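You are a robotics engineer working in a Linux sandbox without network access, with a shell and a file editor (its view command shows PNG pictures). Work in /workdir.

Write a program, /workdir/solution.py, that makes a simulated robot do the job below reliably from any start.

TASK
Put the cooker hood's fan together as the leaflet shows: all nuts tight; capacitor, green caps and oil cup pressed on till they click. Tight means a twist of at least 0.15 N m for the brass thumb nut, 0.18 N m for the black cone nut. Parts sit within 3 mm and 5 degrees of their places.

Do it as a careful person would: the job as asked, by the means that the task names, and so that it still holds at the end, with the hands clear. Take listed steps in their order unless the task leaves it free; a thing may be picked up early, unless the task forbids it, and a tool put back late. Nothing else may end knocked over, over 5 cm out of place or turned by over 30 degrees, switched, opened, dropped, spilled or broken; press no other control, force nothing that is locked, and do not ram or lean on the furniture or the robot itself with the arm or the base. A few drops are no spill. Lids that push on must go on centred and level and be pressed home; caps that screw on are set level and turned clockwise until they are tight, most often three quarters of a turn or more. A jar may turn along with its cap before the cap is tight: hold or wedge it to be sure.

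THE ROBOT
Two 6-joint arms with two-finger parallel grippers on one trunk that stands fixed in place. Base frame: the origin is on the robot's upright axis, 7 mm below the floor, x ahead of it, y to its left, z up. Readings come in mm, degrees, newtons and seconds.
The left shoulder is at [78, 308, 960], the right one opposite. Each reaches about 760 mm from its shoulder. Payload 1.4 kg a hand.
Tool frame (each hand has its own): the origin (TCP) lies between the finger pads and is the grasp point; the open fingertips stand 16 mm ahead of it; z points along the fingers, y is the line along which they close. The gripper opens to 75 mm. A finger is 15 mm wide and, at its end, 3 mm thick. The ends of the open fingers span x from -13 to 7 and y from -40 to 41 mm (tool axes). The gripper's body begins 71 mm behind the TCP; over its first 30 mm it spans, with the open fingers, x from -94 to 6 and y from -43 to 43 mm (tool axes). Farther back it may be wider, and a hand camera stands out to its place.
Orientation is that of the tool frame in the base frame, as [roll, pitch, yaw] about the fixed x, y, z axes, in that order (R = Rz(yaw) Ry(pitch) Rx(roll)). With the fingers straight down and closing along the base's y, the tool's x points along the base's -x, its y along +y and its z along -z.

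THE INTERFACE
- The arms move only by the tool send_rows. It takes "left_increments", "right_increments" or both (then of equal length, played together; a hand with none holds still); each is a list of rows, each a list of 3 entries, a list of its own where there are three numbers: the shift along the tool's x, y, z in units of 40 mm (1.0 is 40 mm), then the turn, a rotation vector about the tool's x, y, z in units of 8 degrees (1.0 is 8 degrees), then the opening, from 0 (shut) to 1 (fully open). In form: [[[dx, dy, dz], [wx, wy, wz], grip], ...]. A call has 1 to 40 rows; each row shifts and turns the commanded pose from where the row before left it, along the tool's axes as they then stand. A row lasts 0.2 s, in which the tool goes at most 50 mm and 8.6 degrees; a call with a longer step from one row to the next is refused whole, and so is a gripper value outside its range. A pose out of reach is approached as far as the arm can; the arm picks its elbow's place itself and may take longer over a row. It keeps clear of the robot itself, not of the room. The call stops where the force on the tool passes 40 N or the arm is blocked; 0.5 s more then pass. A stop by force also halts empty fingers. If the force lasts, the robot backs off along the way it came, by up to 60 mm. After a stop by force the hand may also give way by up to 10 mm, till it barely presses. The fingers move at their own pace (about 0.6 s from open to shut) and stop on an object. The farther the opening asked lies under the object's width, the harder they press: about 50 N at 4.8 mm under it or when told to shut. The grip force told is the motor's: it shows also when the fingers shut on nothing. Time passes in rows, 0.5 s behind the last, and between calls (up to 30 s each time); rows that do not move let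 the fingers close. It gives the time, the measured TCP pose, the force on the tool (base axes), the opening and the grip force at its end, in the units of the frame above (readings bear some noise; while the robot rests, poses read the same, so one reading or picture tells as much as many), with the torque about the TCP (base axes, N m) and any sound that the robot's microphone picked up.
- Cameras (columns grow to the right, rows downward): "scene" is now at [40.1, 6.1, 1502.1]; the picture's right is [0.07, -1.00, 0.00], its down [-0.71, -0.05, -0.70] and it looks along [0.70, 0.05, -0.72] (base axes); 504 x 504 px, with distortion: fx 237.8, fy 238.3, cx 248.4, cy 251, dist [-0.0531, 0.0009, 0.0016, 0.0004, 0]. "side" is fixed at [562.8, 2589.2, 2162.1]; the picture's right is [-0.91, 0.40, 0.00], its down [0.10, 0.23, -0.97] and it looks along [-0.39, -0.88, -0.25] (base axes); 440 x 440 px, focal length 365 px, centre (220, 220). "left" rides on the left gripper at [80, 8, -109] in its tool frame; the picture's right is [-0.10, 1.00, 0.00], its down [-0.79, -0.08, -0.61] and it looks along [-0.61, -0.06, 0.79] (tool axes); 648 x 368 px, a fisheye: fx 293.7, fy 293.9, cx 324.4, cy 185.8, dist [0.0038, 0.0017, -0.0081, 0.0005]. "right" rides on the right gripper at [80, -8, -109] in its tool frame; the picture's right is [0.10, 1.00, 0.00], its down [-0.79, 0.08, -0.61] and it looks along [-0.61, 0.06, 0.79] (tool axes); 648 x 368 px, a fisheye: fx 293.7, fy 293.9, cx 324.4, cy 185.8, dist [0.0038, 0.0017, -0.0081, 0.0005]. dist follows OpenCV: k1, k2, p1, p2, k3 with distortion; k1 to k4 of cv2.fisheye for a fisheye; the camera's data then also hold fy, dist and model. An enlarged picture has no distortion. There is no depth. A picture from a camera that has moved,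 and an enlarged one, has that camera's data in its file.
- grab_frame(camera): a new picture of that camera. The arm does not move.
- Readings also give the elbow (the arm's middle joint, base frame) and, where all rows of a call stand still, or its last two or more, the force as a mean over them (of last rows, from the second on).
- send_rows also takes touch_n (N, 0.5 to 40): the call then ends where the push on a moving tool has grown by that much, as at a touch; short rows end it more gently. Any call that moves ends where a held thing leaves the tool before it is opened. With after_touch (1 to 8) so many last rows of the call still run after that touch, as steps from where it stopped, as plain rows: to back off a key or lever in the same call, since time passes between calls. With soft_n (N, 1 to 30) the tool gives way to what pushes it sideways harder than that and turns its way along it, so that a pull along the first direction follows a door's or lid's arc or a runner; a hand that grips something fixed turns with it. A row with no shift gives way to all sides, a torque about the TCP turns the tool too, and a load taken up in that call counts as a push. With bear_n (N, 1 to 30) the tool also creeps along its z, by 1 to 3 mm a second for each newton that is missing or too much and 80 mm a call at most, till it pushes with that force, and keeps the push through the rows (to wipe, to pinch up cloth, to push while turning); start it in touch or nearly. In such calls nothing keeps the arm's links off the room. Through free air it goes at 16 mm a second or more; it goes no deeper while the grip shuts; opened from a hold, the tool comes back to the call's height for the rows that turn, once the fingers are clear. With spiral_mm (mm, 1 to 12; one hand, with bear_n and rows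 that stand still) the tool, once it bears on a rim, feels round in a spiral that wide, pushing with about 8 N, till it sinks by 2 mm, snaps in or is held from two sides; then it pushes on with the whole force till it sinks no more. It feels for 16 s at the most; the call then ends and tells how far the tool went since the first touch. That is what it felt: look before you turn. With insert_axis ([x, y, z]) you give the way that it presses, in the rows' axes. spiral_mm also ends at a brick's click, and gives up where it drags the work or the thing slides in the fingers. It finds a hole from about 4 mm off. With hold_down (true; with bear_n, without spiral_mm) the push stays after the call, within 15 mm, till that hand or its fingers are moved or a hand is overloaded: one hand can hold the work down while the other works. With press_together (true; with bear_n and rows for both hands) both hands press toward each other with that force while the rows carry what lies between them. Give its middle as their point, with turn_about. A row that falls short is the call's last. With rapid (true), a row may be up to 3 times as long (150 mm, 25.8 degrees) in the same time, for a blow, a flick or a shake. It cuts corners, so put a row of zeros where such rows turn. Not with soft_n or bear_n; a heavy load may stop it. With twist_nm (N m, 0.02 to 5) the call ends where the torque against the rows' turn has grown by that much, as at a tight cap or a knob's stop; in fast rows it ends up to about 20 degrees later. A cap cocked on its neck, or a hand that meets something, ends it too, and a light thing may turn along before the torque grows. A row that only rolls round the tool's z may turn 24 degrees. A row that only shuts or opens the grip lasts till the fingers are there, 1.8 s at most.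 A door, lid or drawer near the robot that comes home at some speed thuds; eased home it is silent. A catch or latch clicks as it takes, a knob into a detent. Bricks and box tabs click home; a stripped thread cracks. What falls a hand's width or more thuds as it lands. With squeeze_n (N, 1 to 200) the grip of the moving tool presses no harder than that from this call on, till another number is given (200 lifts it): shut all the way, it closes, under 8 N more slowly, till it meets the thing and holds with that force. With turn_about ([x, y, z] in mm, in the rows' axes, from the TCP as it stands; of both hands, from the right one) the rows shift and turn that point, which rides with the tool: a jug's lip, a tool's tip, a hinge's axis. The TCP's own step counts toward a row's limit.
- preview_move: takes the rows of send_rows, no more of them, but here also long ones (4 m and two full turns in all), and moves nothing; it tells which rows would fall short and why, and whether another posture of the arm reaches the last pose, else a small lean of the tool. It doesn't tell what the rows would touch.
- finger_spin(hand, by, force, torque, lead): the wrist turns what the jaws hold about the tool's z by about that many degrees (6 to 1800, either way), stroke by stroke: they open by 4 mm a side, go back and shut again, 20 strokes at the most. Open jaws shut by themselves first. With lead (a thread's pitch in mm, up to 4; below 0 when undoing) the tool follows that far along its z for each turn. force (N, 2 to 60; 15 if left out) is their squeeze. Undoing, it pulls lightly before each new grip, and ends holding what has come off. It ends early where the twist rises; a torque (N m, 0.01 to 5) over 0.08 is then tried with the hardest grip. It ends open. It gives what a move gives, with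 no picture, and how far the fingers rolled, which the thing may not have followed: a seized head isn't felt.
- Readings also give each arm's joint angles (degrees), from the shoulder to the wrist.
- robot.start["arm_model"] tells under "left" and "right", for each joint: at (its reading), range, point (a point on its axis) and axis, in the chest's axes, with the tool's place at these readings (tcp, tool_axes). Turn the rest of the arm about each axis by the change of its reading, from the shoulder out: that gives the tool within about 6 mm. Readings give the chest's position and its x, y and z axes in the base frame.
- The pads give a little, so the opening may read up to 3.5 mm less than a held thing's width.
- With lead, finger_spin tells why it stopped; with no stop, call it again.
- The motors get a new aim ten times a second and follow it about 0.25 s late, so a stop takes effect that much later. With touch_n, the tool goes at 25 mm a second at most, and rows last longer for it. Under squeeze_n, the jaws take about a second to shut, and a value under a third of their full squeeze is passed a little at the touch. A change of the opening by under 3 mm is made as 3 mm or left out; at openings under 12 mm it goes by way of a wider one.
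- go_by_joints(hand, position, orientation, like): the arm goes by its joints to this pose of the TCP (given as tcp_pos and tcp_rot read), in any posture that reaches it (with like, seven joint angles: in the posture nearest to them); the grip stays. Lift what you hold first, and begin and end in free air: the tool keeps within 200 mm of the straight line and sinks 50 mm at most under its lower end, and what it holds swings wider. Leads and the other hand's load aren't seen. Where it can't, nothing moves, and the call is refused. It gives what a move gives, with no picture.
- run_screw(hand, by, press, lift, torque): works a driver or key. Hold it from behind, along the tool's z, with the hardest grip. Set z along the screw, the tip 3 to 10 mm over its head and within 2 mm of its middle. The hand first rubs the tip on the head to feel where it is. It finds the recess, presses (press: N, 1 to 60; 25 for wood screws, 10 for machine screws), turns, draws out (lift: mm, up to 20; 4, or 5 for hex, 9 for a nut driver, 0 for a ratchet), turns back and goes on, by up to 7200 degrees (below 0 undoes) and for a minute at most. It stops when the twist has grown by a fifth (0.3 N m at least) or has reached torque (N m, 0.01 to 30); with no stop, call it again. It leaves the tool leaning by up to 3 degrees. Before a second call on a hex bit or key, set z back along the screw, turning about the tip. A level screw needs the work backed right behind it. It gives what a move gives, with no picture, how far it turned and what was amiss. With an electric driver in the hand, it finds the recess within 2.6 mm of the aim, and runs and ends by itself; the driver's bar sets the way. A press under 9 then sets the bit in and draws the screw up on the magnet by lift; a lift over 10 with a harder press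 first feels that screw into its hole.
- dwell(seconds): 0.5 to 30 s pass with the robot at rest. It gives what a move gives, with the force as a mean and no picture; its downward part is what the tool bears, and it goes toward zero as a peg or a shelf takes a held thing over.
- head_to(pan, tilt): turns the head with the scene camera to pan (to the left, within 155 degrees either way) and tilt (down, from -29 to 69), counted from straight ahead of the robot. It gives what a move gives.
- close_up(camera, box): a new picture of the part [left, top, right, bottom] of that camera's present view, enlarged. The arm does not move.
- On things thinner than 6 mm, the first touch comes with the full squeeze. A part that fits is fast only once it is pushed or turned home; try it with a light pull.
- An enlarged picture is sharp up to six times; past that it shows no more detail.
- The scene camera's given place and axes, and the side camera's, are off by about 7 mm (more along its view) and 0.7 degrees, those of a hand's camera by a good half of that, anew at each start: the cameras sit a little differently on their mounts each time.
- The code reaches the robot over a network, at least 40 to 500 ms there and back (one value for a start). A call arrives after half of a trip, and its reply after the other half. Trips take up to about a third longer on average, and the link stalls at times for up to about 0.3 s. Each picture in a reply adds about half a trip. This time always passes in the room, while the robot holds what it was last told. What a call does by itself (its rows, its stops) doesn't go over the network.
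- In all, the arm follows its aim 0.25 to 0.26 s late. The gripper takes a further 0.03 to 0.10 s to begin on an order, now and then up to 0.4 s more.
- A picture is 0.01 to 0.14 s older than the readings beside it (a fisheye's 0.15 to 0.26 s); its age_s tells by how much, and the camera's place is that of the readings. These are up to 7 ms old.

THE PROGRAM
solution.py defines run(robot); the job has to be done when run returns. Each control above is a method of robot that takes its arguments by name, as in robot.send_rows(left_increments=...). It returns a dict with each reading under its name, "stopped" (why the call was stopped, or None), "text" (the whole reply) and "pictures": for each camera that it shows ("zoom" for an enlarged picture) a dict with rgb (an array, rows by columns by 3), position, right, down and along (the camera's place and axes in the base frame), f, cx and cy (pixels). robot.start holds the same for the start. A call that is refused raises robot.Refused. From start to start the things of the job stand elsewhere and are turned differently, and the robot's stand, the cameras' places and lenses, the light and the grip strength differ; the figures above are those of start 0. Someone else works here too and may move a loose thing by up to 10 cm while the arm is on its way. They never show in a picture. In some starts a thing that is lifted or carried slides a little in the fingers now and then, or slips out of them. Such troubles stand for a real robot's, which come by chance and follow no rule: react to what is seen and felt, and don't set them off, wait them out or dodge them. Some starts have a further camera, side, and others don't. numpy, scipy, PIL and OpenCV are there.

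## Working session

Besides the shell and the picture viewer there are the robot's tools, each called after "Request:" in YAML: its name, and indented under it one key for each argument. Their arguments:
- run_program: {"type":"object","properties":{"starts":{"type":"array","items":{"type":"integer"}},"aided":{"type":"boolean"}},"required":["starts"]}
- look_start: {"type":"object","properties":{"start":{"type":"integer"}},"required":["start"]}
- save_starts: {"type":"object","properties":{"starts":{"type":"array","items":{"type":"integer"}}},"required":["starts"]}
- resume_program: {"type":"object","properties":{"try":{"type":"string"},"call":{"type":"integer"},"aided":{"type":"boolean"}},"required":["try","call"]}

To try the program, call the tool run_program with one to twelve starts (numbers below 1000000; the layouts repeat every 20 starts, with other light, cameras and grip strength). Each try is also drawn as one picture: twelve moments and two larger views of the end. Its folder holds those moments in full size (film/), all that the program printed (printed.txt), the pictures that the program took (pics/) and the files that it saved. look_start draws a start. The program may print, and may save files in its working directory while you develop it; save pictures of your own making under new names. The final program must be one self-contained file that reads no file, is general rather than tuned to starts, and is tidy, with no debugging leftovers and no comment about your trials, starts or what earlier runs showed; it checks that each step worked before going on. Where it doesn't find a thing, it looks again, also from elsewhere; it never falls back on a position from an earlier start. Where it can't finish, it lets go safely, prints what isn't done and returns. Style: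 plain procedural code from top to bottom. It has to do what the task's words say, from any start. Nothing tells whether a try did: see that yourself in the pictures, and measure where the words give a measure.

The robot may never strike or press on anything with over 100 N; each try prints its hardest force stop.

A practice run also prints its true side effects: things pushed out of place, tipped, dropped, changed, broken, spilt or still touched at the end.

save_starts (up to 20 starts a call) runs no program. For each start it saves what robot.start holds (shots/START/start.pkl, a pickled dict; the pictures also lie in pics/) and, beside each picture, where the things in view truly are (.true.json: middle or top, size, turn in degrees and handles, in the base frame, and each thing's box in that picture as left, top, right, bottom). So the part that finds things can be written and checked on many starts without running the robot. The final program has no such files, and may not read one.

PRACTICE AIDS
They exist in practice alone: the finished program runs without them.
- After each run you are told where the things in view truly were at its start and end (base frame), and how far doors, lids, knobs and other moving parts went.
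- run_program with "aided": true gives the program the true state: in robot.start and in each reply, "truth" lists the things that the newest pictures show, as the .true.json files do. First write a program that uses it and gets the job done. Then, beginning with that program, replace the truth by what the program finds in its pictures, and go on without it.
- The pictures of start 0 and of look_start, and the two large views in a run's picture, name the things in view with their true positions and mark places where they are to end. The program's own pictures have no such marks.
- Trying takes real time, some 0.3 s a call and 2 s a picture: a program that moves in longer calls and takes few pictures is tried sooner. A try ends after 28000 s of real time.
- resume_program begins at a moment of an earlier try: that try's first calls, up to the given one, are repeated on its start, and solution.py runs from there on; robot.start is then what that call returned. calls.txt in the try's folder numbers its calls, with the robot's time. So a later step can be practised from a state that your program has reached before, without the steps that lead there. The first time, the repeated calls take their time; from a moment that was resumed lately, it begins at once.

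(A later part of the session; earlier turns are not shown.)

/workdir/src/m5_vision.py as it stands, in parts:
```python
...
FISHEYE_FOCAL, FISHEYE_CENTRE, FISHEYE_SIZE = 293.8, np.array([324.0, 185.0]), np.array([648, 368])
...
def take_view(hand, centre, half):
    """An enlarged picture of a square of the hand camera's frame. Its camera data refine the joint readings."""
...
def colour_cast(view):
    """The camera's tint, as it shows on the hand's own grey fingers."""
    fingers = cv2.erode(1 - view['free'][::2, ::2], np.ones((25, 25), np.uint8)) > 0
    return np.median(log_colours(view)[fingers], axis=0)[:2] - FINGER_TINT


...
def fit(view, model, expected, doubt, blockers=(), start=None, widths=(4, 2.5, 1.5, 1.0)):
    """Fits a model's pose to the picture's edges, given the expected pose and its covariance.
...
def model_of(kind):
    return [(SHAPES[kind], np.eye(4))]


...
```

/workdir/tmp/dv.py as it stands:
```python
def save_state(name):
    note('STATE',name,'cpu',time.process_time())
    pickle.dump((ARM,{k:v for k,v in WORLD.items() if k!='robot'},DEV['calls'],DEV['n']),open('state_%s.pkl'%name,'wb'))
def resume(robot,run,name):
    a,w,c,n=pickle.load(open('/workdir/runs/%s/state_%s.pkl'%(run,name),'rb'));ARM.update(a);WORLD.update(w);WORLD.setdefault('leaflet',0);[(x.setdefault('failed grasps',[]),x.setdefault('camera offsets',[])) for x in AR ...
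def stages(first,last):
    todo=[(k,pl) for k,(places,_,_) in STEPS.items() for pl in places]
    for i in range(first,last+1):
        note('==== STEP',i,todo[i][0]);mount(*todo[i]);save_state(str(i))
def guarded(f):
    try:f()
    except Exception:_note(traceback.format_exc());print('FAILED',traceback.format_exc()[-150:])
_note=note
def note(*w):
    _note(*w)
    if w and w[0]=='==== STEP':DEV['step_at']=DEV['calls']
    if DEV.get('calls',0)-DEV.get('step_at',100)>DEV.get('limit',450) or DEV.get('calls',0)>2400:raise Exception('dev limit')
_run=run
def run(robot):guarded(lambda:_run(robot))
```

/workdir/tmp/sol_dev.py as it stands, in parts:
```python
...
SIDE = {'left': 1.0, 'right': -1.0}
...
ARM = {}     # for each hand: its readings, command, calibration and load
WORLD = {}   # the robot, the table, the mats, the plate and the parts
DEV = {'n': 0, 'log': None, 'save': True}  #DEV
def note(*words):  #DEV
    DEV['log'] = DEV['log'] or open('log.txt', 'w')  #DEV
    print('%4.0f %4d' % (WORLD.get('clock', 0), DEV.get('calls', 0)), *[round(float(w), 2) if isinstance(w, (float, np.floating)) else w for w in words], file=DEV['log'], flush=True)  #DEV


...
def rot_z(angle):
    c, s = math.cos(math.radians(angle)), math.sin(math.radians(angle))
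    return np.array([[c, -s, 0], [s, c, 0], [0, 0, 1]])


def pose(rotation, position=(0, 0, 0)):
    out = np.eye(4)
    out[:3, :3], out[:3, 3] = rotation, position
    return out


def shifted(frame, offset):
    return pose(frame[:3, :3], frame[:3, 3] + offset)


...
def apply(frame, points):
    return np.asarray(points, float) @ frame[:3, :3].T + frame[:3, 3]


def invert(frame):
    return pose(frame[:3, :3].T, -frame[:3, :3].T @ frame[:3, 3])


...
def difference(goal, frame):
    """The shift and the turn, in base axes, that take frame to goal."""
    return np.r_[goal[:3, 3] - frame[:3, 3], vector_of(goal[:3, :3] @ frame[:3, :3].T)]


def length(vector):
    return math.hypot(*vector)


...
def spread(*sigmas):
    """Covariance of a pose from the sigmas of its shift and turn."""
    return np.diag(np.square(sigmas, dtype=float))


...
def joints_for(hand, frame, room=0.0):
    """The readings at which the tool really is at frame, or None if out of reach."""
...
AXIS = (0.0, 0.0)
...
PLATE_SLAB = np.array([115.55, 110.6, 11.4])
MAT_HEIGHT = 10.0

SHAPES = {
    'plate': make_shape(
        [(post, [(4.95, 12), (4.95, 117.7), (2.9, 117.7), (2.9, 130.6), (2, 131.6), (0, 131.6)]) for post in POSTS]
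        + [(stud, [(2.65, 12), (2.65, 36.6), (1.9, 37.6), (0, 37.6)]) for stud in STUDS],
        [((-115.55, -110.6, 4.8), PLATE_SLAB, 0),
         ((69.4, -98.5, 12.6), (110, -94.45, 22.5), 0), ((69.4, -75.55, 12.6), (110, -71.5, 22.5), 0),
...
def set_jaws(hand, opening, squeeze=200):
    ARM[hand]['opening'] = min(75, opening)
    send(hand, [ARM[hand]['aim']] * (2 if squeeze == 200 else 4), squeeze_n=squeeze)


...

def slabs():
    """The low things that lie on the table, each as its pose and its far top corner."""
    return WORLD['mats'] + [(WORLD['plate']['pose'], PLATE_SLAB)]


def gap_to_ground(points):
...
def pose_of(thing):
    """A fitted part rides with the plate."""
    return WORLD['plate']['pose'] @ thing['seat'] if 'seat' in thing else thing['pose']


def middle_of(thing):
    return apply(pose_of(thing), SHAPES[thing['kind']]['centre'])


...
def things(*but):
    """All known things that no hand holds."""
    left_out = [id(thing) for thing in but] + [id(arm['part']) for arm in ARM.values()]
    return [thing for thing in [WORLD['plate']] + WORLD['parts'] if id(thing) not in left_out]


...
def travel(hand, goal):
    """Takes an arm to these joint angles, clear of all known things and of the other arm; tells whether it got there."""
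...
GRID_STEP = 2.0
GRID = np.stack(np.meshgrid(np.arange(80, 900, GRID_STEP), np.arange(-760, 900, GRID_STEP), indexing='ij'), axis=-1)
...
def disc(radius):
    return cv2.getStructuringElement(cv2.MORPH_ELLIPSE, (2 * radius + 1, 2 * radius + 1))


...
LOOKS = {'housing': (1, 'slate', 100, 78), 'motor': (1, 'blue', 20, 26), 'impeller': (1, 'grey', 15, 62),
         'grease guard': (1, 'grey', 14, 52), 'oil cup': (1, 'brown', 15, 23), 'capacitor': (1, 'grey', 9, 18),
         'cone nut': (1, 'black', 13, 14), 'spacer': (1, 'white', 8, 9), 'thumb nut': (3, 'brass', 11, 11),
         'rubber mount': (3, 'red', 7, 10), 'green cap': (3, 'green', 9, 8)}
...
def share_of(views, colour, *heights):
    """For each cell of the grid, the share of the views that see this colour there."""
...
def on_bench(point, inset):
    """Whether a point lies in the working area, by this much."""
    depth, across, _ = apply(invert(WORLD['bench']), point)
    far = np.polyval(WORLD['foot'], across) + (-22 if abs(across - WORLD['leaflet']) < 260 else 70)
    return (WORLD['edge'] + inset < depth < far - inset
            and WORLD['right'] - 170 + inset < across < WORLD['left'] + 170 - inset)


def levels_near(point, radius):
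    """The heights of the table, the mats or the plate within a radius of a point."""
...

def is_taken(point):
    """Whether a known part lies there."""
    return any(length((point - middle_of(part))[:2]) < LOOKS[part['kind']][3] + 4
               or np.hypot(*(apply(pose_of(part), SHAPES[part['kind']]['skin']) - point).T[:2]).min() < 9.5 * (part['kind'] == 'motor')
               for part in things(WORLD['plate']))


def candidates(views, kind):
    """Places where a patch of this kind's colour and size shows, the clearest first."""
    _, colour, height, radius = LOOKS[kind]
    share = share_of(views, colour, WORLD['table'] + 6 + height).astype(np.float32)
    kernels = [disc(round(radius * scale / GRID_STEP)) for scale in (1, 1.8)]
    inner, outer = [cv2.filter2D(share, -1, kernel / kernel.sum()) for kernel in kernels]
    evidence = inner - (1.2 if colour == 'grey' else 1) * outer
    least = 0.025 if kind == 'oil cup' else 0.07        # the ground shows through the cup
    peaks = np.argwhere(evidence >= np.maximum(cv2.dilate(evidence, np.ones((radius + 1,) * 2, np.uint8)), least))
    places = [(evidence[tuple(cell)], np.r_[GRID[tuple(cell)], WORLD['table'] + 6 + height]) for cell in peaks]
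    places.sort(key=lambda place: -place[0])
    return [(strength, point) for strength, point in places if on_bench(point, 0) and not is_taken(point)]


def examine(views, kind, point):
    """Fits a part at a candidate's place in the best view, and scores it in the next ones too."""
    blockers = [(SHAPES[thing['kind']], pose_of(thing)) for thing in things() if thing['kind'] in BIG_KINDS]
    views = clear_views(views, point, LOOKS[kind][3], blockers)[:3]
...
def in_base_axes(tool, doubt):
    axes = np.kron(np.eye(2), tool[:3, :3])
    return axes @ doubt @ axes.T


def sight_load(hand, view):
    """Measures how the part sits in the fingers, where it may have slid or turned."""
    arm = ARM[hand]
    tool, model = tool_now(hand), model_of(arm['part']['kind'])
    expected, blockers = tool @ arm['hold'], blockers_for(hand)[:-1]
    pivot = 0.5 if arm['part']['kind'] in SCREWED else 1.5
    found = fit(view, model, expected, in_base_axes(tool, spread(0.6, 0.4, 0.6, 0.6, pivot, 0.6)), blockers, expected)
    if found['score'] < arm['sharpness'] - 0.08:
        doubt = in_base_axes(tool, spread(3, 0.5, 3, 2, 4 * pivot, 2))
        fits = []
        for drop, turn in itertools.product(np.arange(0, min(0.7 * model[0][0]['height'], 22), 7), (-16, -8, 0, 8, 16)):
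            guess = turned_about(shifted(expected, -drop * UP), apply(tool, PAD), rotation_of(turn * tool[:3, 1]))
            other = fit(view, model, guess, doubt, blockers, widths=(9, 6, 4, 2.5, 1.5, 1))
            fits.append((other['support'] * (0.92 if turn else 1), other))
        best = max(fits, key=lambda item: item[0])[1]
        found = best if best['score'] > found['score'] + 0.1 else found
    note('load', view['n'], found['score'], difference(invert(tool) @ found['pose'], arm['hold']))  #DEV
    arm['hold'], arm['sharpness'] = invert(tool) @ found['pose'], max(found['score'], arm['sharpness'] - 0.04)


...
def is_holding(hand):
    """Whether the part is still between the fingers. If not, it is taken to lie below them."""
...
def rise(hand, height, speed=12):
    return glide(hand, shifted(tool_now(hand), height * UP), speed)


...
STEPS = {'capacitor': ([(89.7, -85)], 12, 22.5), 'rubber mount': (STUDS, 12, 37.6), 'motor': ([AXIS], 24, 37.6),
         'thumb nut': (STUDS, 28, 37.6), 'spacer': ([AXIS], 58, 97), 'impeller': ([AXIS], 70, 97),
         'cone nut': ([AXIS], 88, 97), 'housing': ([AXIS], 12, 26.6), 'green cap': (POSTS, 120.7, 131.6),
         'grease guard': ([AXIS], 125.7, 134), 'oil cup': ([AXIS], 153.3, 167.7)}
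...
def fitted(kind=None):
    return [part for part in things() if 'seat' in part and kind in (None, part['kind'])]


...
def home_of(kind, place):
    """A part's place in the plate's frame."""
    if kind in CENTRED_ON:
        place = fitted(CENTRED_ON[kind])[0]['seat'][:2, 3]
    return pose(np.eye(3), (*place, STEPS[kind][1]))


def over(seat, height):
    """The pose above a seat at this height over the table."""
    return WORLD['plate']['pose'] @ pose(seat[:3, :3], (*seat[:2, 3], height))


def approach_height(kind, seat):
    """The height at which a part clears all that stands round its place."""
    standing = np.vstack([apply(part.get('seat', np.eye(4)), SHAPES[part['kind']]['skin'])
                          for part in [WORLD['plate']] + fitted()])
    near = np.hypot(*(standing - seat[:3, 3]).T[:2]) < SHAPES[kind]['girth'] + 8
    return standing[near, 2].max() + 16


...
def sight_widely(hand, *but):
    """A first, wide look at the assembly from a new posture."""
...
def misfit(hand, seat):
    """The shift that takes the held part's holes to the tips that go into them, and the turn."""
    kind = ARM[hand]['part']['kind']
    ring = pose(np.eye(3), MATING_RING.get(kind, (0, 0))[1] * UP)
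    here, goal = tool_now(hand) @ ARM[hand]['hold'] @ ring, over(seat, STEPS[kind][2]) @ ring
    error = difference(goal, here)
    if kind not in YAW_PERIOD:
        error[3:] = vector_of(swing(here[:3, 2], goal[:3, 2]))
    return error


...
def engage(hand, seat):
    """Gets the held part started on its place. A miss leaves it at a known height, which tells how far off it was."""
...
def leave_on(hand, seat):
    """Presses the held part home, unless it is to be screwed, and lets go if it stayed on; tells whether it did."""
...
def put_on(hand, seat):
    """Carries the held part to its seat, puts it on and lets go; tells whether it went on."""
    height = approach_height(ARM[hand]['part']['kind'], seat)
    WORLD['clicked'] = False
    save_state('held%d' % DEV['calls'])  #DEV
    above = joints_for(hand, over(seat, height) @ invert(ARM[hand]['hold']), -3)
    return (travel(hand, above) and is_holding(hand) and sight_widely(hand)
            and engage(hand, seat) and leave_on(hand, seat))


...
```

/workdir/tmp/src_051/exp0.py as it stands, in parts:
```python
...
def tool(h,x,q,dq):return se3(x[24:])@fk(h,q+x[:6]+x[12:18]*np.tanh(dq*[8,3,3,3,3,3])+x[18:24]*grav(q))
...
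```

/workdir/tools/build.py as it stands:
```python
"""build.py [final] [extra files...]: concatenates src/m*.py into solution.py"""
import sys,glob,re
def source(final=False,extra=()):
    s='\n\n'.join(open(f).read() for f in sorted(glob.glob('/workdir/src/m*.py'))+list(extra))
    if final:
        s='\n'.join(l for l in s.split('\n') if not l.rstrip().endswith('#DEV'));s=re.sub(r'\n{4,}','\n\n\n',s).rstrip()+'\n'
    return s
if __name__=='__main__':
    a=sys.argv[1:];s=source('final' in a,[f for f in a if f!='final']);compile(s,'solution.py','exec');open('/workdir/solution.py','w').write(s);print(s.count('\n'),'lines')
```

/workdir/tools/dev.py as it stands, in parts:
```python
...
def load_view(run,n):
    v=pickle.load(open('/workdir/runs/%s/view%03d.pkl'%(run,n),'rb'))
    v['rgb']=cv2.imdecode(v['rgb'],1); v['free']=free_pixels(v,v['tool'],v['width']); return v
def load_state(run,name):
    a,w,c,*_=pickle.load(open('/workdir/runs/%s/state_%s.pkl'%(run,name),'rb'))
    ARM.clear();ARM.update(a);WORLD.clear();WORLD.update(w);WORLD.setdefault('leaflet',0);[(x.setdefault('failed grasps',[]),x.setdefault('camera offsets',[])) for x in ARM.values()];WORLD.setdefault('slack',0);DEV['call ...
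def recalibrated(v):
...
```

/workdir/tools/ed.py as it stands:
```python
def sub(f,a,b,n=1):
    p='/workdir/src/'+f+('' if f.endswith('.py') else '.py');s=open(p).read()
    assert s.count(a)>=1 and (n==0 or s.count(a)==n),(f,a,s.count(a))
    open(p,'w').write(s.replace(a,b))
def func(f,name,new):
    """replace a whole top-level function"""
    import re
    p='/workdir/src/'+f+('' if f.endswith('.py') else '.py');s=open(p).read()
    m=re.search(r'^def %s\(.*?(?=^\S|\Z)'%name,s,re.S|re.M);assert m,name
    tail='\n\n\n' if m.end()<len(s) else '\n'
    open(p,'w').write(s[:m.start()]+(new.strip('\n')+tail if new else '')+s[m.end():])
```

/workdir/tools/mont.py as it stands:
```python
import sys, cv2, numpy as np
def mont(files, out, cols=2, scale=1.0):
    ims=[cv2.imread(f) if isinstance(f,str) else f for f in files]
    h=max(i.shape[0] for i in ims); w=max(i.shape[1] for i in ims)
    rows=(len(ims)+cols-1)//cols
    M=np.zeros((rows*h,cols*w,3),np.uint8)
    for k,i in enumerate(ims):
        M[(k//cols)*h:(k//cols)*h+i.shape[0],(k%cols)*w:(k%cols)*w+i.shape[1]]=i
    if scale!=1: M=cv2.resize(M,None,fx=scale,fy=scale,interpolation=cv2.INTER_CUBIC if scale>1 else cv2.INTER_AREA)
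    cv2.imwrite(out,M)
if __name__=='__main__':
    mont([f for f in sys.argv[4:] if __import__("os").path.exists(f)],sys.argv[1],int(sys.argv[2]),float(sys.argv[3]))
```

```bash
cd /workdir; awk '$2>=1044 && $2<=1102' runs/053_start210/log.txt | grep -v "residual\|nudge" | cut -c1-150; cd runs/053_start210; python3 ../../tools/mont.py /tmp/m.jpg 4 0.6 v26[1-8].jpg && echo ok
```

```text
2103 1044 inspect housing left 261 0.75 0.28 [-1.37 -1.3  -1.75]
2103 1044 PLAN housing (np.float64(25.06779789445453), 'left', (105, 30, 1), 0) {'left': np.float64(9.231428469271192), 'right': np.float64(12.1443153
2103 1044 PICK left housing (105, 30, 1) [486.26 368.05 742.74]
2110 1046 sight part 262 0.69 [ 0.47  0.2   0.88  0.13 -0.03  0.04]
2110 1046 hover -0.41 37
2113 1047 arrived [0.08 0.49 0.75]
2113 1048 sight part 263 0.72 [ 0.04 -0.02  0.2   0.01  0.    0.03]
2117 1052 at grasp [ 0.41  1.14  2.97  0.3  -0.4   0.22]
2118 1053 closed housing 2.8 3
2118 1054 load 264 0.7 [-1.    0.43  0.59 -1.04  0.18 -1.49]
2121 1055 weight 4.99 [-0.11 -0.43  0.19 -0.01 -0.74 -0.04] [ 0.   -0.29 -0.18 -0.06 -0.39  0.15]
2121 1055 STATE held1055 cpu 98.89
2125 1057 assembly 265 0.75 [ 2.17  1.71  0.67  0.28 -0.14  0.07]
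2125 1058 assembly 266 0.7 [-0.22 -0.22  0.92 -0.05 -0.07 -0.01]
2125 1058 load 266 0.66 [ 0.1   1.22  0.68 -0.54 -0.08  0.29]
2128 1060 assembly 267 0.72 [-0.1  -0.07  0.29 -0.02 -0.17  0.  ]
2128 1060 load 267 0.66 [ 0.07  0.32 -0.02 -0.12  0.01  0.01]
2130 1062 assembly 268 0.72 [ 0.19  0.18  0.36  0.03 -0.13  0.03]
2130 1062 load 268 0.67 [-0.01  0.09  0.01 -0.04 -0.01  0.02]
2134 1064 assembly 269 0.75 [-0.17 -0.23  1.87  0.11  0.04 -0.03]
2136 1066 assembly 270 0.65 [-0.3  -0.11  1.8   0.16 -0.1  -0.09]
2138 1068 assembly 271 0.65 [ 0.07  0.11  0.1   0.03 -0.01  0.02]
2138 1068 load 271 0.65 [ 2.99  1.41 -0.6  -0.59  1.33  0.47]
2154 1078 assembly 272 0.69 [-0.05  0.3   1.72  0.18 -0.1   0.03]
2154 1079 assembly 273 0.66 [ 0.   -0.06  0.08  0.01 -0.01 -0.01]
2154 1079 load 273 0.67 [ 1.43 -0.22 -1.11  0.06  0.83 -0.26]
2154 1079 lined up 0 13.29 [ -4.44   3.43 -19.13   0.4   -0.52  -0.06]
2167 1089 assembly 274 0.71 [-0.06 -0.31  0.32 -0.    0.08  0.03]
2167 1089 load 274 0.65 [ 0.9  -1.05 -1.    0.36  0.64 -0.45]
2167 1089 lined up 1 0.61 [-0.63  0.51 -7.73 -0.2  -2.53 -0.17]
2170 1092 assembly 275 0.7 [-0.19  0.04 -0.18 -0.01  0.06  0.02]
2170 1092 load 275 0.65 [ 0.06 -0.12 -0.01  0.05  0.02 -0.02]
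2170 1092 lined up 2 0.21 [-1.28  0.88 -7.98 -0.1  -2.38 -0.04]
2172 1094 assembly 276 0.72 [-0.39 -0.18 -0.69 -0.09  0.11  0.06]
2172 1094 load 276 0.64 [-0.41 -0.53 -0.1   0.16 -0.12 -0.24]
2172 1094 LANDED housing 276 [-0.53  0.73  6.69 -0.72 -3.33 -0.09] [-1.8  1.  -3.4]
2176 1096 bear 5 [ 1.9 -0.4  2.8] [ 0.97  1.52 15.49 -0.01 -0.5   0.18] 2.7
2177 1098 assembly 277 0.7 [ 0.12 -0.49  0.64 -0.12 -0.23 -0.02]
2177 1098 load 277 0.65 [-0.69 -0.09  0.38 -0.01 -0.36 -0.06]
2177 1098 PUSHED [-1.65  0.5  14.27  0.14 -0.03 -0.12]
2181 1101 assembly 278 0.57 [-1.07 -0.18  1.1   0.38  0.2   0.02]
2181 1102 assembly 279 0.59 [-0.19  0.04  0.05  0.04 -0.01  0.06]
2181 1102 SEAT housing 279 0.64 [ 0.14  0.92 11.74] 0.47
2181 1102 STATE 11 cpu 101.83
2181 1102 ==== STEP 12 green cap
ok
```

View /tmp/m.jpg

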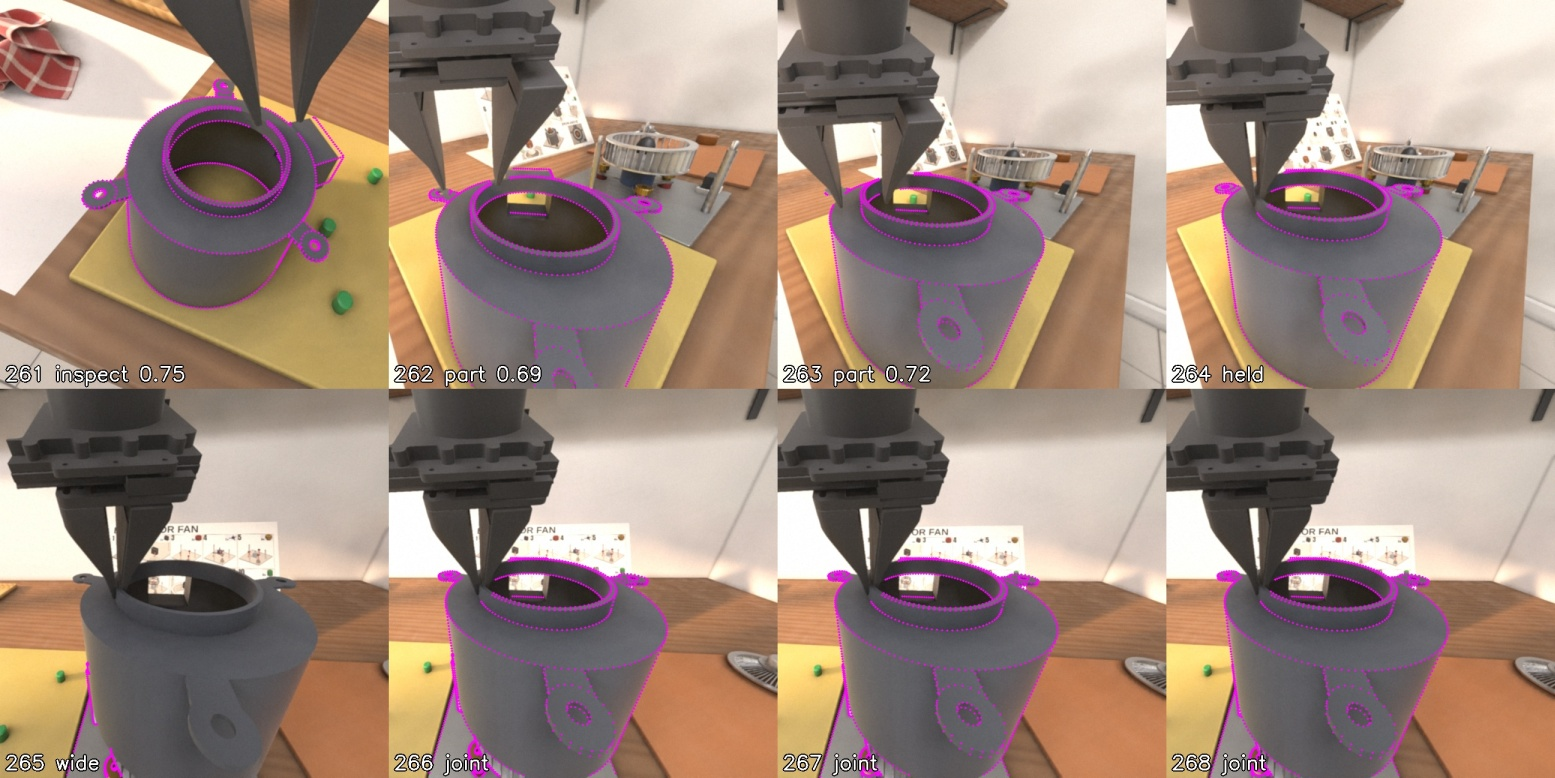

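```bash
cd /workdir/tools; cat > u80.py <<'E'
from dev import *
import re
for r in sorted(glob.glob('../runs/053_*')+glob.glob('../runs/049_*')):
    run=os.path.basename(r);txt=open(r+'/log.txt').read()
    if 'STEP 12' not in txt: continue
    t=txt.split('STEP 11')[1].split('STEP 12')[0]
    name=re.findall(r'STATE (held\d+)',t)[-1];load_state(run,name)
    hand=[h for h in SIDE if ARM[h]['part']][0]
    n=int(re.findall(r'load (\d+)',t.split(name)[1])[0]);v=load_view(run,n)
    model=model_of('housing');tool=v['tool'];doubt=in_base_axes(tool, spread(0.6, 0.4, 0.6, 0.6, 1.5, 0.6))
    f0=fit(v,model,tool@ARM[hand]['hold'],doubt,[],tool@ARM[hand]['hold']);f0=fit(v,model,f0['pose'],doubt,[],f0['pose'])
    out=[]
    for yaw in (-5,-3,-2,-1,0,1,2,3,5):
        e=f0['pose']@pose(rot_z(yaw));f=fit(v,model,e,doubt,[],e);f=fit(v,model,f['pose'],doubt,[],f['pose'])
        out.append('%.1f/%.2f'%(difference(f['pose'],f0['pose'])[5],f['support']/f0['support']))
    print(run,re.findall(r'PICK \w+ housing (\(.*?\))',t)[-1],re.findall(r'closed.*\n.*(\[.*\])',t)[-1].split()[-1],*out)
E
python3 u80.py
```

```text
049_start181 (75, 18, 1) 0.52] -4.8/0.72 -2.3/0.72 0.0/1.00 0.0/1.00 0.0/1.00 0.0/1.00 0.0/1.00 0.1/0.99 5.6/0.73
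049_start182 (105, 30, -1) -0.74] -6.0/0.78 -0.1/1.01 -0.0/1.01 -0.0/1.01 -0.0/1.01 -0.0/1.01 -0.0/1.01 0.1/1.01 4.8/0.78
049_start185 (255, 18, 1) 0.42] -4.3/0.63 -0.0/1.00 0.0/1.00 0.0/1.00 0.0/1.00 0.0/1.00 0.0/1.00 4.2/0.63 4.5/0.61
049_start190 (105, 30, 1) -2.14] -4.7/0.70 -3.4/0.69 -1.3/0.71 0.0/1.00 0.0/1.00 0.0/1.00 0.0/1.00 2.9/0.66 4.2/0.65
049_start191 (105, 36, 1) -1.45] -4.6/0.74 -0.2/0.95 0.0/1.00 0.0/1.00 0.1/1.00 0.1/1.00 0.1/0.99 2.3/0.75 4.7/0.71
049_start192 (255, 36, 1) -0.43] -3.2/0.67 -2.7/0.67 0.2/1.01 0.2/1.01 0.2/1.01 0.3/1.01 0.3/1.01 0.3/1.01 5.3/0.68
049_start193 (30, 30, -1) 0.74] -4.3/0.62 -0.1/1.00 -0.0/1.00 -0.0/1.00 -0.0/1.00 -0.0/1.00 -0.0/1.00 0.1/0.99 4.4/0.65
049_start196 (195, 42, -1) -1.18] -4.2/0.77 -3.3/0.72 -0.0/1.00 -0.0/1.00 -0.0/1.00 -0.0/1.00 1.9/0.76 2.9/0.73 4.7/0.74
053_start208 (195, 24, -1) -0.36] -4.5/0.79 -2.6/0.80 -0.0/1.00 -0.0/1.00 -0.0/1.00 -0.0/1.00 -0.0/1.00 1.2/0.84 4.7/0.77
053_start210 (105, 30, 1) -1.49] -4.3/0.71 -2.6/0.71 -0.0/1.00 0.0/1.00 0.0/1.00 0.0/1.00 0.0/1.00 3.1/0.66 4.7/0.65
```

```bash
cd /workdir; grep -c "LOST" runs/053_start2*/log.txt; grep "STEP\|NOT SEC\|WRONG" runs/053_start208/log.txt | cut -c1-40 | tr '\n' ';'; echo; grep -h "hover\|arrived" runs/053_start208/log.txt runs/053_start210/log.txt | cut -c11- | paste - - | head -60; grep -h " load " runs/053_start208/log.txt | python3 -c "
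import sys,re
for l in sys.stdin:
    v=[float(x) for x in re.findall(r'-?\d+\.\d*',l)]
    if max(map(abs,v[1:4]))>1.8 or max(map(abs,v[4:]))>4: print(l.strip())"
```

```text
runs/053_start208/log.txt:0
runs/053_start210/log.txt:0
runs/053_start219/log.txt:0
 252  110 ==== STEP 0 capacitor; 401  198 ==== STEP 1 rubber mount; 464  242 ==== STEP 2 rubber mount; 522  279 ==== STEP 3 rubber mount; 571  313 ==== STEP 4 motor; 628  347 ==== STEP 5 thumb nut; 933  456 ==== STEP 6 thumb nut;1231  563 ==== STEP 7 thumb nut;1504  650 ==== STEP 8 spacer;1550  679 ==== STEP 9 impeller;1597  712 ==== STEP 10 cone nut;1849  788 ==== STEP 11 housing;1957  855 ==== STEP 12 green cap;2008  887 ==== STEP 13 green cap;2072  933 ==== STEP 14 green cap;2126  971 ==== STEP 15 grease guard;2183 1010 ==== STEP 16 oil cup;
hover -1.68 60.0	arrived [-0.67  0.37 -1.37]
hover 0.23 51	arrived [-0.79  0.05 -0.23]
hover 0.46 58	arrived [-0.4   0.97  0.99]
hover 0.46 32	arrived [-1.84 -0.8  -0.22]
hover -4.14 46	arrived [-1.23 -0.47 -0.31]
hover 1.07 46	arrived [-1.97  1.4  -1.42]
hover 1.15 71	arrived [-1.35  1.13 -0.17]
hover 2.11 48	arrived [ 0.29 -1.15  1.96]
hover -4.3 48	arrived [ 0.    2.02 -1.65]
hover -0.64 34	arrived [1.09 1.5  0.37]
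hover 2.14 44	arrived [ 0.52  0.01 -0.54]
hover 2.07 36	arrived [ 0.49 -0.35 -0.48]
hover -0.04 53.5	arrived [-0.24 -2.03 -0.08]
hover -1.56 23	arrived [-1.82 -0.37  0.02]
hover -1.25 23	arrived [ 0.69 -0.31  2.9 ]
hover -3.02 42	arrived [-2.7   1.07 -1.28]
hover 0.91 42	arrived [-0.13  0.77  0.19]
hover 2.38 42	arrived [-2.53  1.3  -0.28]
hover -5.81 62	arrived [ 0.1  -0.51  0.17]
hover -0.01 72	arrived [ 0.17 -0.05 -0.46]
hover 1.52 60.0	arrived [-0.59 -1.95  0.1 ]
hover 2.05 58	arrived [-0.33 -1.5  -0.65]
hover 3.41 58	arrived [-1.8   1.07 -0.43]
hover -3.59 39	arrived [-2.14 -1.16 -0.32]
hover -0.08 46	arrived [-2.4  -0.65  1.26]
hover -2.32 39	arrived [-0.48 -2.92 -1.68]
hover -1.06 71	arrived [-0.27 -0.89  0.63]
hover -0.38 48	arrived [-0.92 -1.    1.08]
hover 0.83 48	arrived [-2.52  0.95  0.07]
hover 0.07 48	arrived [-0.45 -1.27 -0.15]
hover 3.93 30	arrived [-0.16  1.46  0.38]
hover -1.61 50	arrived [-0.43 -1.22  0.18]
hover -0.93 53.5	arrived [-1.21  0.06  0.48]
hover -2.07 37	arrived [-1.59  0.42 -0.21]
hover -0.41 37	arrived [0.08 0.49 0.75]
hover 1.16 42	arrived [-1.69  0.88  0.64]
hover -0.15 42	arrived [-2.82 -0.35 -1.4 ]
hover -0.73 42	arrived [-0.6  -1.37 -0.73]
hover -0.77 62	arrived [ 0.   -0.55  0.35]
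hover -1.17 72	arrived [-0.95 -0.12  0.59]
1572  692 load 215 0.78 [ 3.51  0.07  5.03 -0.17 -0.86  0.13]
1882  804 load 247 0.86 [-1.64 -0.77  1.89  0.63 -0.93  0.17]
1921  826 load 253 0.72 [ 0.25 -3.65  1.84  1.52 -0.29 -0.91]
```

```bash
cd /workdir/tools; cat > /tmp/e.py <<'E'
from ed import *
sub('m8_handle',"""    found = fit(view, model, expected, in_base_axes(tool, spread(0.6, 0.4, 0.6, 0.6, pivot, 0.6)), blockers, expected)
    if found['score'] < arm['sharpness'] - 0.08:
        doubt = in_base_axes(tool, spread(3, 0.5, 3, 2, 4 * pivot, 2))
""","""    play = in_base_axes(tool, spread(0.6, 0.4, 0.6, 0.6, pivot, 0.6))
    found = fit(view, model, expected, play, blockers, expected)
    if found['score'] < arm['sharpness'] - 0.08:
        doubt = in_base_axes(tool, spread(3, 0.5, 3, 2, 4 * pivot, 2))
""")
sub('m8_handle',"""    note('load', view['n']""","""    if arm['part']['kind'] == 'housing':        # its rings fit at any yaw
        frames = [found['pose'] @ pose(rot_z(yaw)) for yaw in (-8, -6, -4, -2, 2, 4, 6, 8)]
        best = max((fit(view, model, frame, play, blockers, frame) for frame in frames), key=lambda item: item['support'])
        if best['support'] > 1.08 * found['support']: note('YAW JUMP', difference(best['pose'], found['pose']))  #DEV
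        found = best if best['support'] > 1.08 * found['support'] else found
    note('load', view['n']""")
sub('m8b_seat',"""    height = approach_height(ARM[hand]['part']['kind'], seat)
""","""    kind = ARM[hand]['part']['kind']
    height = approach_height(kind, seat)
""")
sub('m8b_seat',"""    return (travel(hand, above) and is_holding(hand) and sight_widely(hand)
            and engage(hand, seat) and leave_on(hand, seat))
""","""    if not (travel(hand, above) and is_holding(hand) and sight_widely(hand)):
        return False
    if engage(hand, seat) and leave_on(hand, seat):
        return True
    if is_holding(hand):
        rise(hand, max(height - STEPS[kind][2] + misfit(hand, seat)[2], 1), 8)
    return False
""")
func('m4_paths','slabs','''def slabs():
    """The flat things that a part may lie on, each as its pose and its far top corner."""
    corners = [PLATE_SLAB] + [IMPELLER_SLAB] * len(fitted('impeller'))
    return WORLD['mats'] + [(WORLD['plate']['pose'], corner) for corner in corners]
''')
sub('m2_shapes',"MAT_HEIGHT = ","IMPELLER_SLAB = np.array([45.0, 45.0, 73.0])      # the floor of the fitted impeller\nMAT_HEIGHT = ")
func('m7_find','is_taken','''def is_taken(point):
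    """Whether a known part lies there."""
    if point[2] > WORLD['table'] + 60 and levels_near(point, 2)[-1] > WORLD['table'] + 60:
        return not 16 < length((point - middle_of(WORLD['plate']))[:2]) < 56
    return any(length((point - middle_of(part))[:2]) < LOOKS[part['kind']][3] + 4 or is_on_motor_arm(point, part)
               for part in things(WORLD['plate']))
''')
sub('m7_find','def is_taken(point):','''def is_on_motor_arm(point, part):
    return part['kind'] == 'motor' and np.hypot(*(apply(pose_of(part), SHAPES['motor']['skin']) - point).T[:2]).min() < 9.5


def is_taken(point):''')
func('m7_find','candidates','''def candidates(views, kind):
    """Places where a patch of this kind's colour and size shows, the clearest first."""
    _, colour, height, radius = LOOKS[kind]
    kernels = [disc(round(radius * scale / GRID_STEP)) for scale in (1, 1.8)]
    least = 0.025 if kind == 'oil cup' else 0.07        # the ground shows through the cup
    places = []
    for level in WORLD['table'] + np.array([6] + [IMPELLER_SLAB[2]] * (kind == 'cone nut') * len(fitted('impeller'))):
        share = share_of(views, colour, level + height).astype(np.float32)
        inner, outer = [cv2.filter2D(share, -1, kernel / kernel.sum()) for kernel in kernels]
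        evidence = inner - (1.2 if colour == 'grey' else 1) * outer
        peaks = evidence >= np.maximum(cv2.dilate(evidence, np.ones((radius + 1,) * 2, np.uint8)), least)
        for strength, cell in zip(evidence[peaks], GRID[peaks]):
            point = np.r_[cell, level + height]
            if on_bench(point, 0) and abs(levels_near(point, 2)[-1] - level) < 10 and not is_taken(point):
                places.append((strength, point))
    return sorted(places, key=lambda place: -place[0])
''')
E
PYTHONPATH=.:$PYTHONPATH python3 /tmp/e.py; grep -n "STATE held" ../runs/053_start208/log.txt | sed -n 10,20p; grep -n "slabs()" ../src/*.py; cat ../src/m8d_plate.py
```

```text
657:1568  689 STATE held689 cpu 90.61
703:1619  724 STATE held724 cpu 95.65
790:1916  823 STATE held823 cpu 111.66
845:1982  867 STATE held867 cpu 116.91
880:2029  897 STATE held897 cpu 120.05
943:2100  951 STATE held951 cpu 123.16
980:2149  982 STATE held982 cpu 126.21
1029:2204 1019 STATE held1019 cpu 130.41
../src/m4_paths.py:53:def slabs():
../src/m4_paths.py:62:    for frame, corner in slabs():
../src/m7_find.py:75:    for frame, corner in slabs():
# ------------------------------------------------- pulling the plate within reach

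def plate_track(handle, shift):
    """The poses through which the plate goes, turning as it trails, when this point of it is pulled."""
    frames = [WORLD['plate']['pose']]
    for _ in range(3):
        lever = frames[-1][:3, :2] @ handle
        turn = rot_z(math.degrees(np.cross(lever, shift / 3)[2] / (lever @ lever + 125 ** 2)))
        frames.append(shifted(turned_about(frames[-1], frames[-1][:3, 3] + lever, turn), shift / 3))
    return frames[1:]


def in_the_way(frames):
    """The loose parts that the plate would sweep on this track."""
    def is_swept(part, frame, margin):
        points = apply(invert(frame) @ part['pose'], SHAPES[part['kind']]['skin'])
        return (np.abs(points) < PLATE_SLAB + margin)[:, :2].all(axis=1).any()

    return [part for part in loose() if any(is_swept(part, *at) for at in zip(frames, (4, 8, 12)))]


def plate_cost(frame, margin):
    """How badly the plate lies there: too far or too near, askew, or close to a mat or the table's edge."""
    skin = SHAPES['plate']['skin']
    rim = apply(frame, skin[skin[:, 2] < 5])
    gaps = [(np.abs(apply(invert(mat), rim)) - corner)[:, :2].max(axis=1).min() for mat, corner in WORLD['mats']]
    gaps.append(apply(invert(WORLD['bench']), rim)[:, 0].min() - WORLD['edge'] + 6)
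    askew = (heading((invert(WORLD['bench']) @ frame)[:3, 0]) + 45) % 90 - 45
    strain = sum(max(0, length((frame[:3, 3] - shoulder(hand))[:2]) - 410) ** 2 for hand in SIDE) / 200
    strain += max(0, 405 - frame[0, 3]) ** 2 / 15
    return strain + sum(max(0, margin - gap) ** 2 for gap in gaps) / 2 + askew ** 2 / 10


def handle_grasp(handle, shift):
    """The best hand and pose of the tool, as low as can be, for a pull on a post or stud; or None."""
    options = []
    for height in (32, 45, 60) if handle in POSTS else (24,):
        point = apply(WORLD['plate']['pose'], (*handle, height))
        others, own = obstacles(WORLD['plate'], *fitted(), near=point), obstacles(near=point)
        for hand, azimuth, tilt in itertools.product(SIDE, AZIMUTHS, UPRIGHT_TILTS):
            axes = rot_z(azimuth) @ rot_y(-tilt) @ FINGERS_DOWN
            tools = [pose(axes, point - axes @ (PAD + back * UP)) for back in (0, 20, 40)]
            taking = posture_cost(hand, tools, 30, own, 6)
            leaving = taking and posture_cost(hand, [shifted(tool, shift) for tool in tools], 30, others, 6)
            if leaving:
                options.append((taking + leaving + height + 0.3 * abs(tilt - 36), hand, tools[0]))
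    return min(options, key=lambda option: option[0])[1:] if options else None


def pull_plate(handle, shift):
    """Slides the plate by one of its posts or studs; tells whether a hand could get at that."""
    plate, grasp = WORLD['plate'], handle_grasp(handle, shift)
    if grasp is None:
        return False
    hand, tool = grasp
    grip, backward = invert(plate['pose']) @ tool, pose(np.eye(3), -40 * UP)
    note('PULL', hand, grip[:3, 3], 180 - tilt_of(tool), shift, difference(plate_track(handle, shift)[-1], plate['pose'])); before = plate['pose']  #DEV
    ARM[hand]['opening'] = 30
    if not travel(hand, joints_for(hand, tool @ backward)):
        return False
    if not sight_widely(hand):
        return search_for_plate(hand)
    glide(hand, plate['pose'] @ grip)
    trim(hand, plate['pose'] @ grip)
    set_jaws(hand, 0)
    start = tool_now(hand)
    bear_along(hand, shifted(start, shift + 8 * unit(shift)), 5 * unit(shift), 7)
    relax(hand)
    plate['pose'] = plate_track(handle, (tool_now(hand) - start)[:3, 3] * (1, 1, 0))[-1]
    set_jaws(hand, 30)
    glide(hand, tool_now(hand) @ backward)
    pivot = apply(plate['pose'], (*handle, 0))
    if not find_plate(hand, [turned_about(plate['pose'], pivot, rot_z(yaw)) for yaw in range(-30, 31, 2)], 6):
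        search_for_plate(hand)
    note('pulled', difference(plate['pose'], before))  #DEV
    return True


def find_plate(hand, guesses, sway):
    """Looks for the plate within some sway mm of each of these poses."""
    plate = WORLD['plate']
    view = photograph(hand, middle_of(plate), 200 + 4 * sway)
    model = model_of('plate') + [(SHAPES[part['kind']], part['seat']) for part in fitted()]
    blockers, doubt = blockers_for(hand, plate, *fitted()), spread(sway, sway, 1, 0.3, 0.3, 3)
    guesses = sorted([align(view, model, guess, doubt, blockers) for guess in guesses], key=lambda guess: -guess[1])
    fits = [fit(view, model, guess, doubt, blockers, widths=(8, 5, 3.5, 2.5, 1.5, 1)) for guess, _ in guesses[:6]]
    found = max(fits, key=lambda other: other['score'])
    show(view, 'plate %.2f' % found['score'], (model, found['pose'], blockers))  #DEV
    note('find plate', view['n'], found['score'])  #DEV
    if found['score'] > 0.45:
        plate['pose'] = found['pose']
    return found['score'] > 0.45


def search_for_plate(hand):
    """Looks at the plate from afar, and round its place if it is not there; tells whether it has been moved."""
    plate = WORLD['plate']
    for _ in range(4):
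        go_and_look(hand, middle_of(plate), 330, plate, *fitted())
        if sight_widely(hand):
            return False
        frame, steps = plate['pose'], range(-100, 101, 40)
        if find_plate(hand, [frame @ pose(rot_z(yaw), (x, y, 0))
                             for x, y, yaw in itertools.product(steps, steps, range(-30, 31, 5))], 15):
            return True
    raise RuntimeError('the back plate was lost')


def bring_plate():
    """Clears the plate's way and pulls it to where the hands can work on it from above."""
    shifts = [WORLD['bench'][:3, :2] @ (-depth, across) for depth in range(0, 121, 15) for across in range(-24, 25, 8)]
    stuck, barred = [], []
    for _ in range(10):
        level_plate()
        frame = WORLD['plate']['pose']
        pulls = [(plate_cost(frame, 0) - 22, None, None, [])]
        for handle, shift in itertools.product(set(POSTS + STUDS) - set(barred), shifts):
            if length(shift) > 25 and angle_between(frame[:3, :2] @ handle, shift) < 70:
                track = plate_track(handle, shift)
                parts = in_the_way(track)
                cost = plate_cost(track[-1], 18) + 0.05 * length(shift) + sum(25 + 999 * (id(part) in stuck) for part in parts)
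                pulls.append((cost, handle, shift, parts))
        _, handle, shift, parts = min(pulls, key=lambda pull: pull[0])
        if handle is None:
            break
        if parts:
            stuck += [] if move_away(parts[0]) else [id(parts[0])]
        elif not pull_plate(handle, shift):
            barred.append(handle)
```

```bash
cd /workdir; sed -i "s/x.setdefault('camera offsets',\[\]))/x.setdefault('camera offsets',[]),x.setdefault('cast',np.zeros(2)))/" tmp/dv.py tools/dev.py; cat > tmp/x.py <<'E'
def run(robot):
    def f():
        resume(robot,'053_start208','held724')
        hand=[h for h in SIDE if ARM[h]['part']][0]
        for h in SIDE: ARM[h]['cast']=colour_cast(take_view(h,FISHEYE_CENTRE,184))
        seat=shifted(home_of('cone nut',AXIS),(-20,22,0))
        travel(hand,joints_for(hand,over(seat,130)@invert(ARM[hand]['hold']),-3))
        set_jaws(hand,40);set_jaws(hand,0);is_holding(hand);rise(hand,20)
        stages(10,11)
    guarded(f)
E
python3 tools/build.py tmp/dv.py tmp/x.py; sync
```

```text
2827 lines
```

Request:
resume_program:
  try: "053_start208"
  call: 724

```text
start 208: the program ran to its end; ended at 1995 s after 155 calls; force stops 0; side effects: none; picture: runs/054_start208/film.png
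truly, at the start (base frame, mm): fan back plate middle [521.0, 174.0, 799.0], turned 179.0 degrees; fan motor middle [419.0, -76.0, 780.0], turned -92.0 degrees; rubber mount middle [364.0, 300.0, 740.0], turned -126.0 degrees; rubber mount middle [630.0, 329.0, 750.0], turned -10.0 degrees; rubber mount middle [405.0, 453.0, 750.0], turned -91.0 degrees; white shaft spacer middle [494.0, -171.0, 750.0], turned 177.0 degrees; fan impeller middle [581.0, -54.0, 765.0], turned 15.0 degrees; fan housing middle [577.0, 561.0, 805.0], turned 75.0 degrees; grease guard middle [492.0, -326.0, 763.0], turned 82.0 degrees; brass thumb nut middle [406.0, 507.0, 753.0], turned -91.0 degrees; brass thumb nut middle [407.0, 559.0, 753.0], turned -91.0 degrees; brass thumb nut middle [393.0, 641.0, 753.0], turned 137.0 degrees; black cone nut middle [434.0, -187.0, 759.0], turned -92.0 degrees; green push cap middle [484.0, 355.0, 753.0], turned -91.0 degrees; green push cap middle [366.0, 584.0, 743.0], turned 47.0 degrees; green push cap middle [676.0, 329.0, 753.0], turned -121.0 degrees
truly, at the end (base frame, mm): fan back plate middle [440.0, 143.0, 799.0], turned 175.0 degrees; fan motor middle [453.0, 150.0, 794.0], turned -66.0 degrees; rubber mount middle [433.0, 82.0, 752.0], turned -177.0 degrees; rubber mount middle [496.0, 169.0, 752.0], turned -119.0 degrees; white shaft spacer middle [439.0, 143.0, 798.0], turned -146.0 degrees; fan impeller middle [439.0, 143.0, 825.0], turned 18.0 degrees; fan housing middle [439.0, 145.0, 807.0], turned 175.0 degrees; grease guard middle [492.0, -326.0, 763.0], turned 82.0 degrees; brass thumb nut middle [496.0, 169.0, 771.0], turned -91.0 degrees; brass thumb nut middle [389.0, 179.0, 771.0], turned 136.0 degrees; brass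 thumb nut middle [434.0, 82.0, 771.0], turned -7.0 degrees; black cone nut middle [439.0, 143.0, 837.0], turned -90.0 degrees; green push cap middle [484.0, 355.0, 753.0], turned -91.0 degrees; green push cap middle [366.0, 584.0, 743.0], turned 47.0 degrees; green push cap middle [676.0, 329.0, 753.0], turned -121.0 degrees; brown oil cup middle [359.0, -328.0, 754.0], turned 42.0 degrees
```

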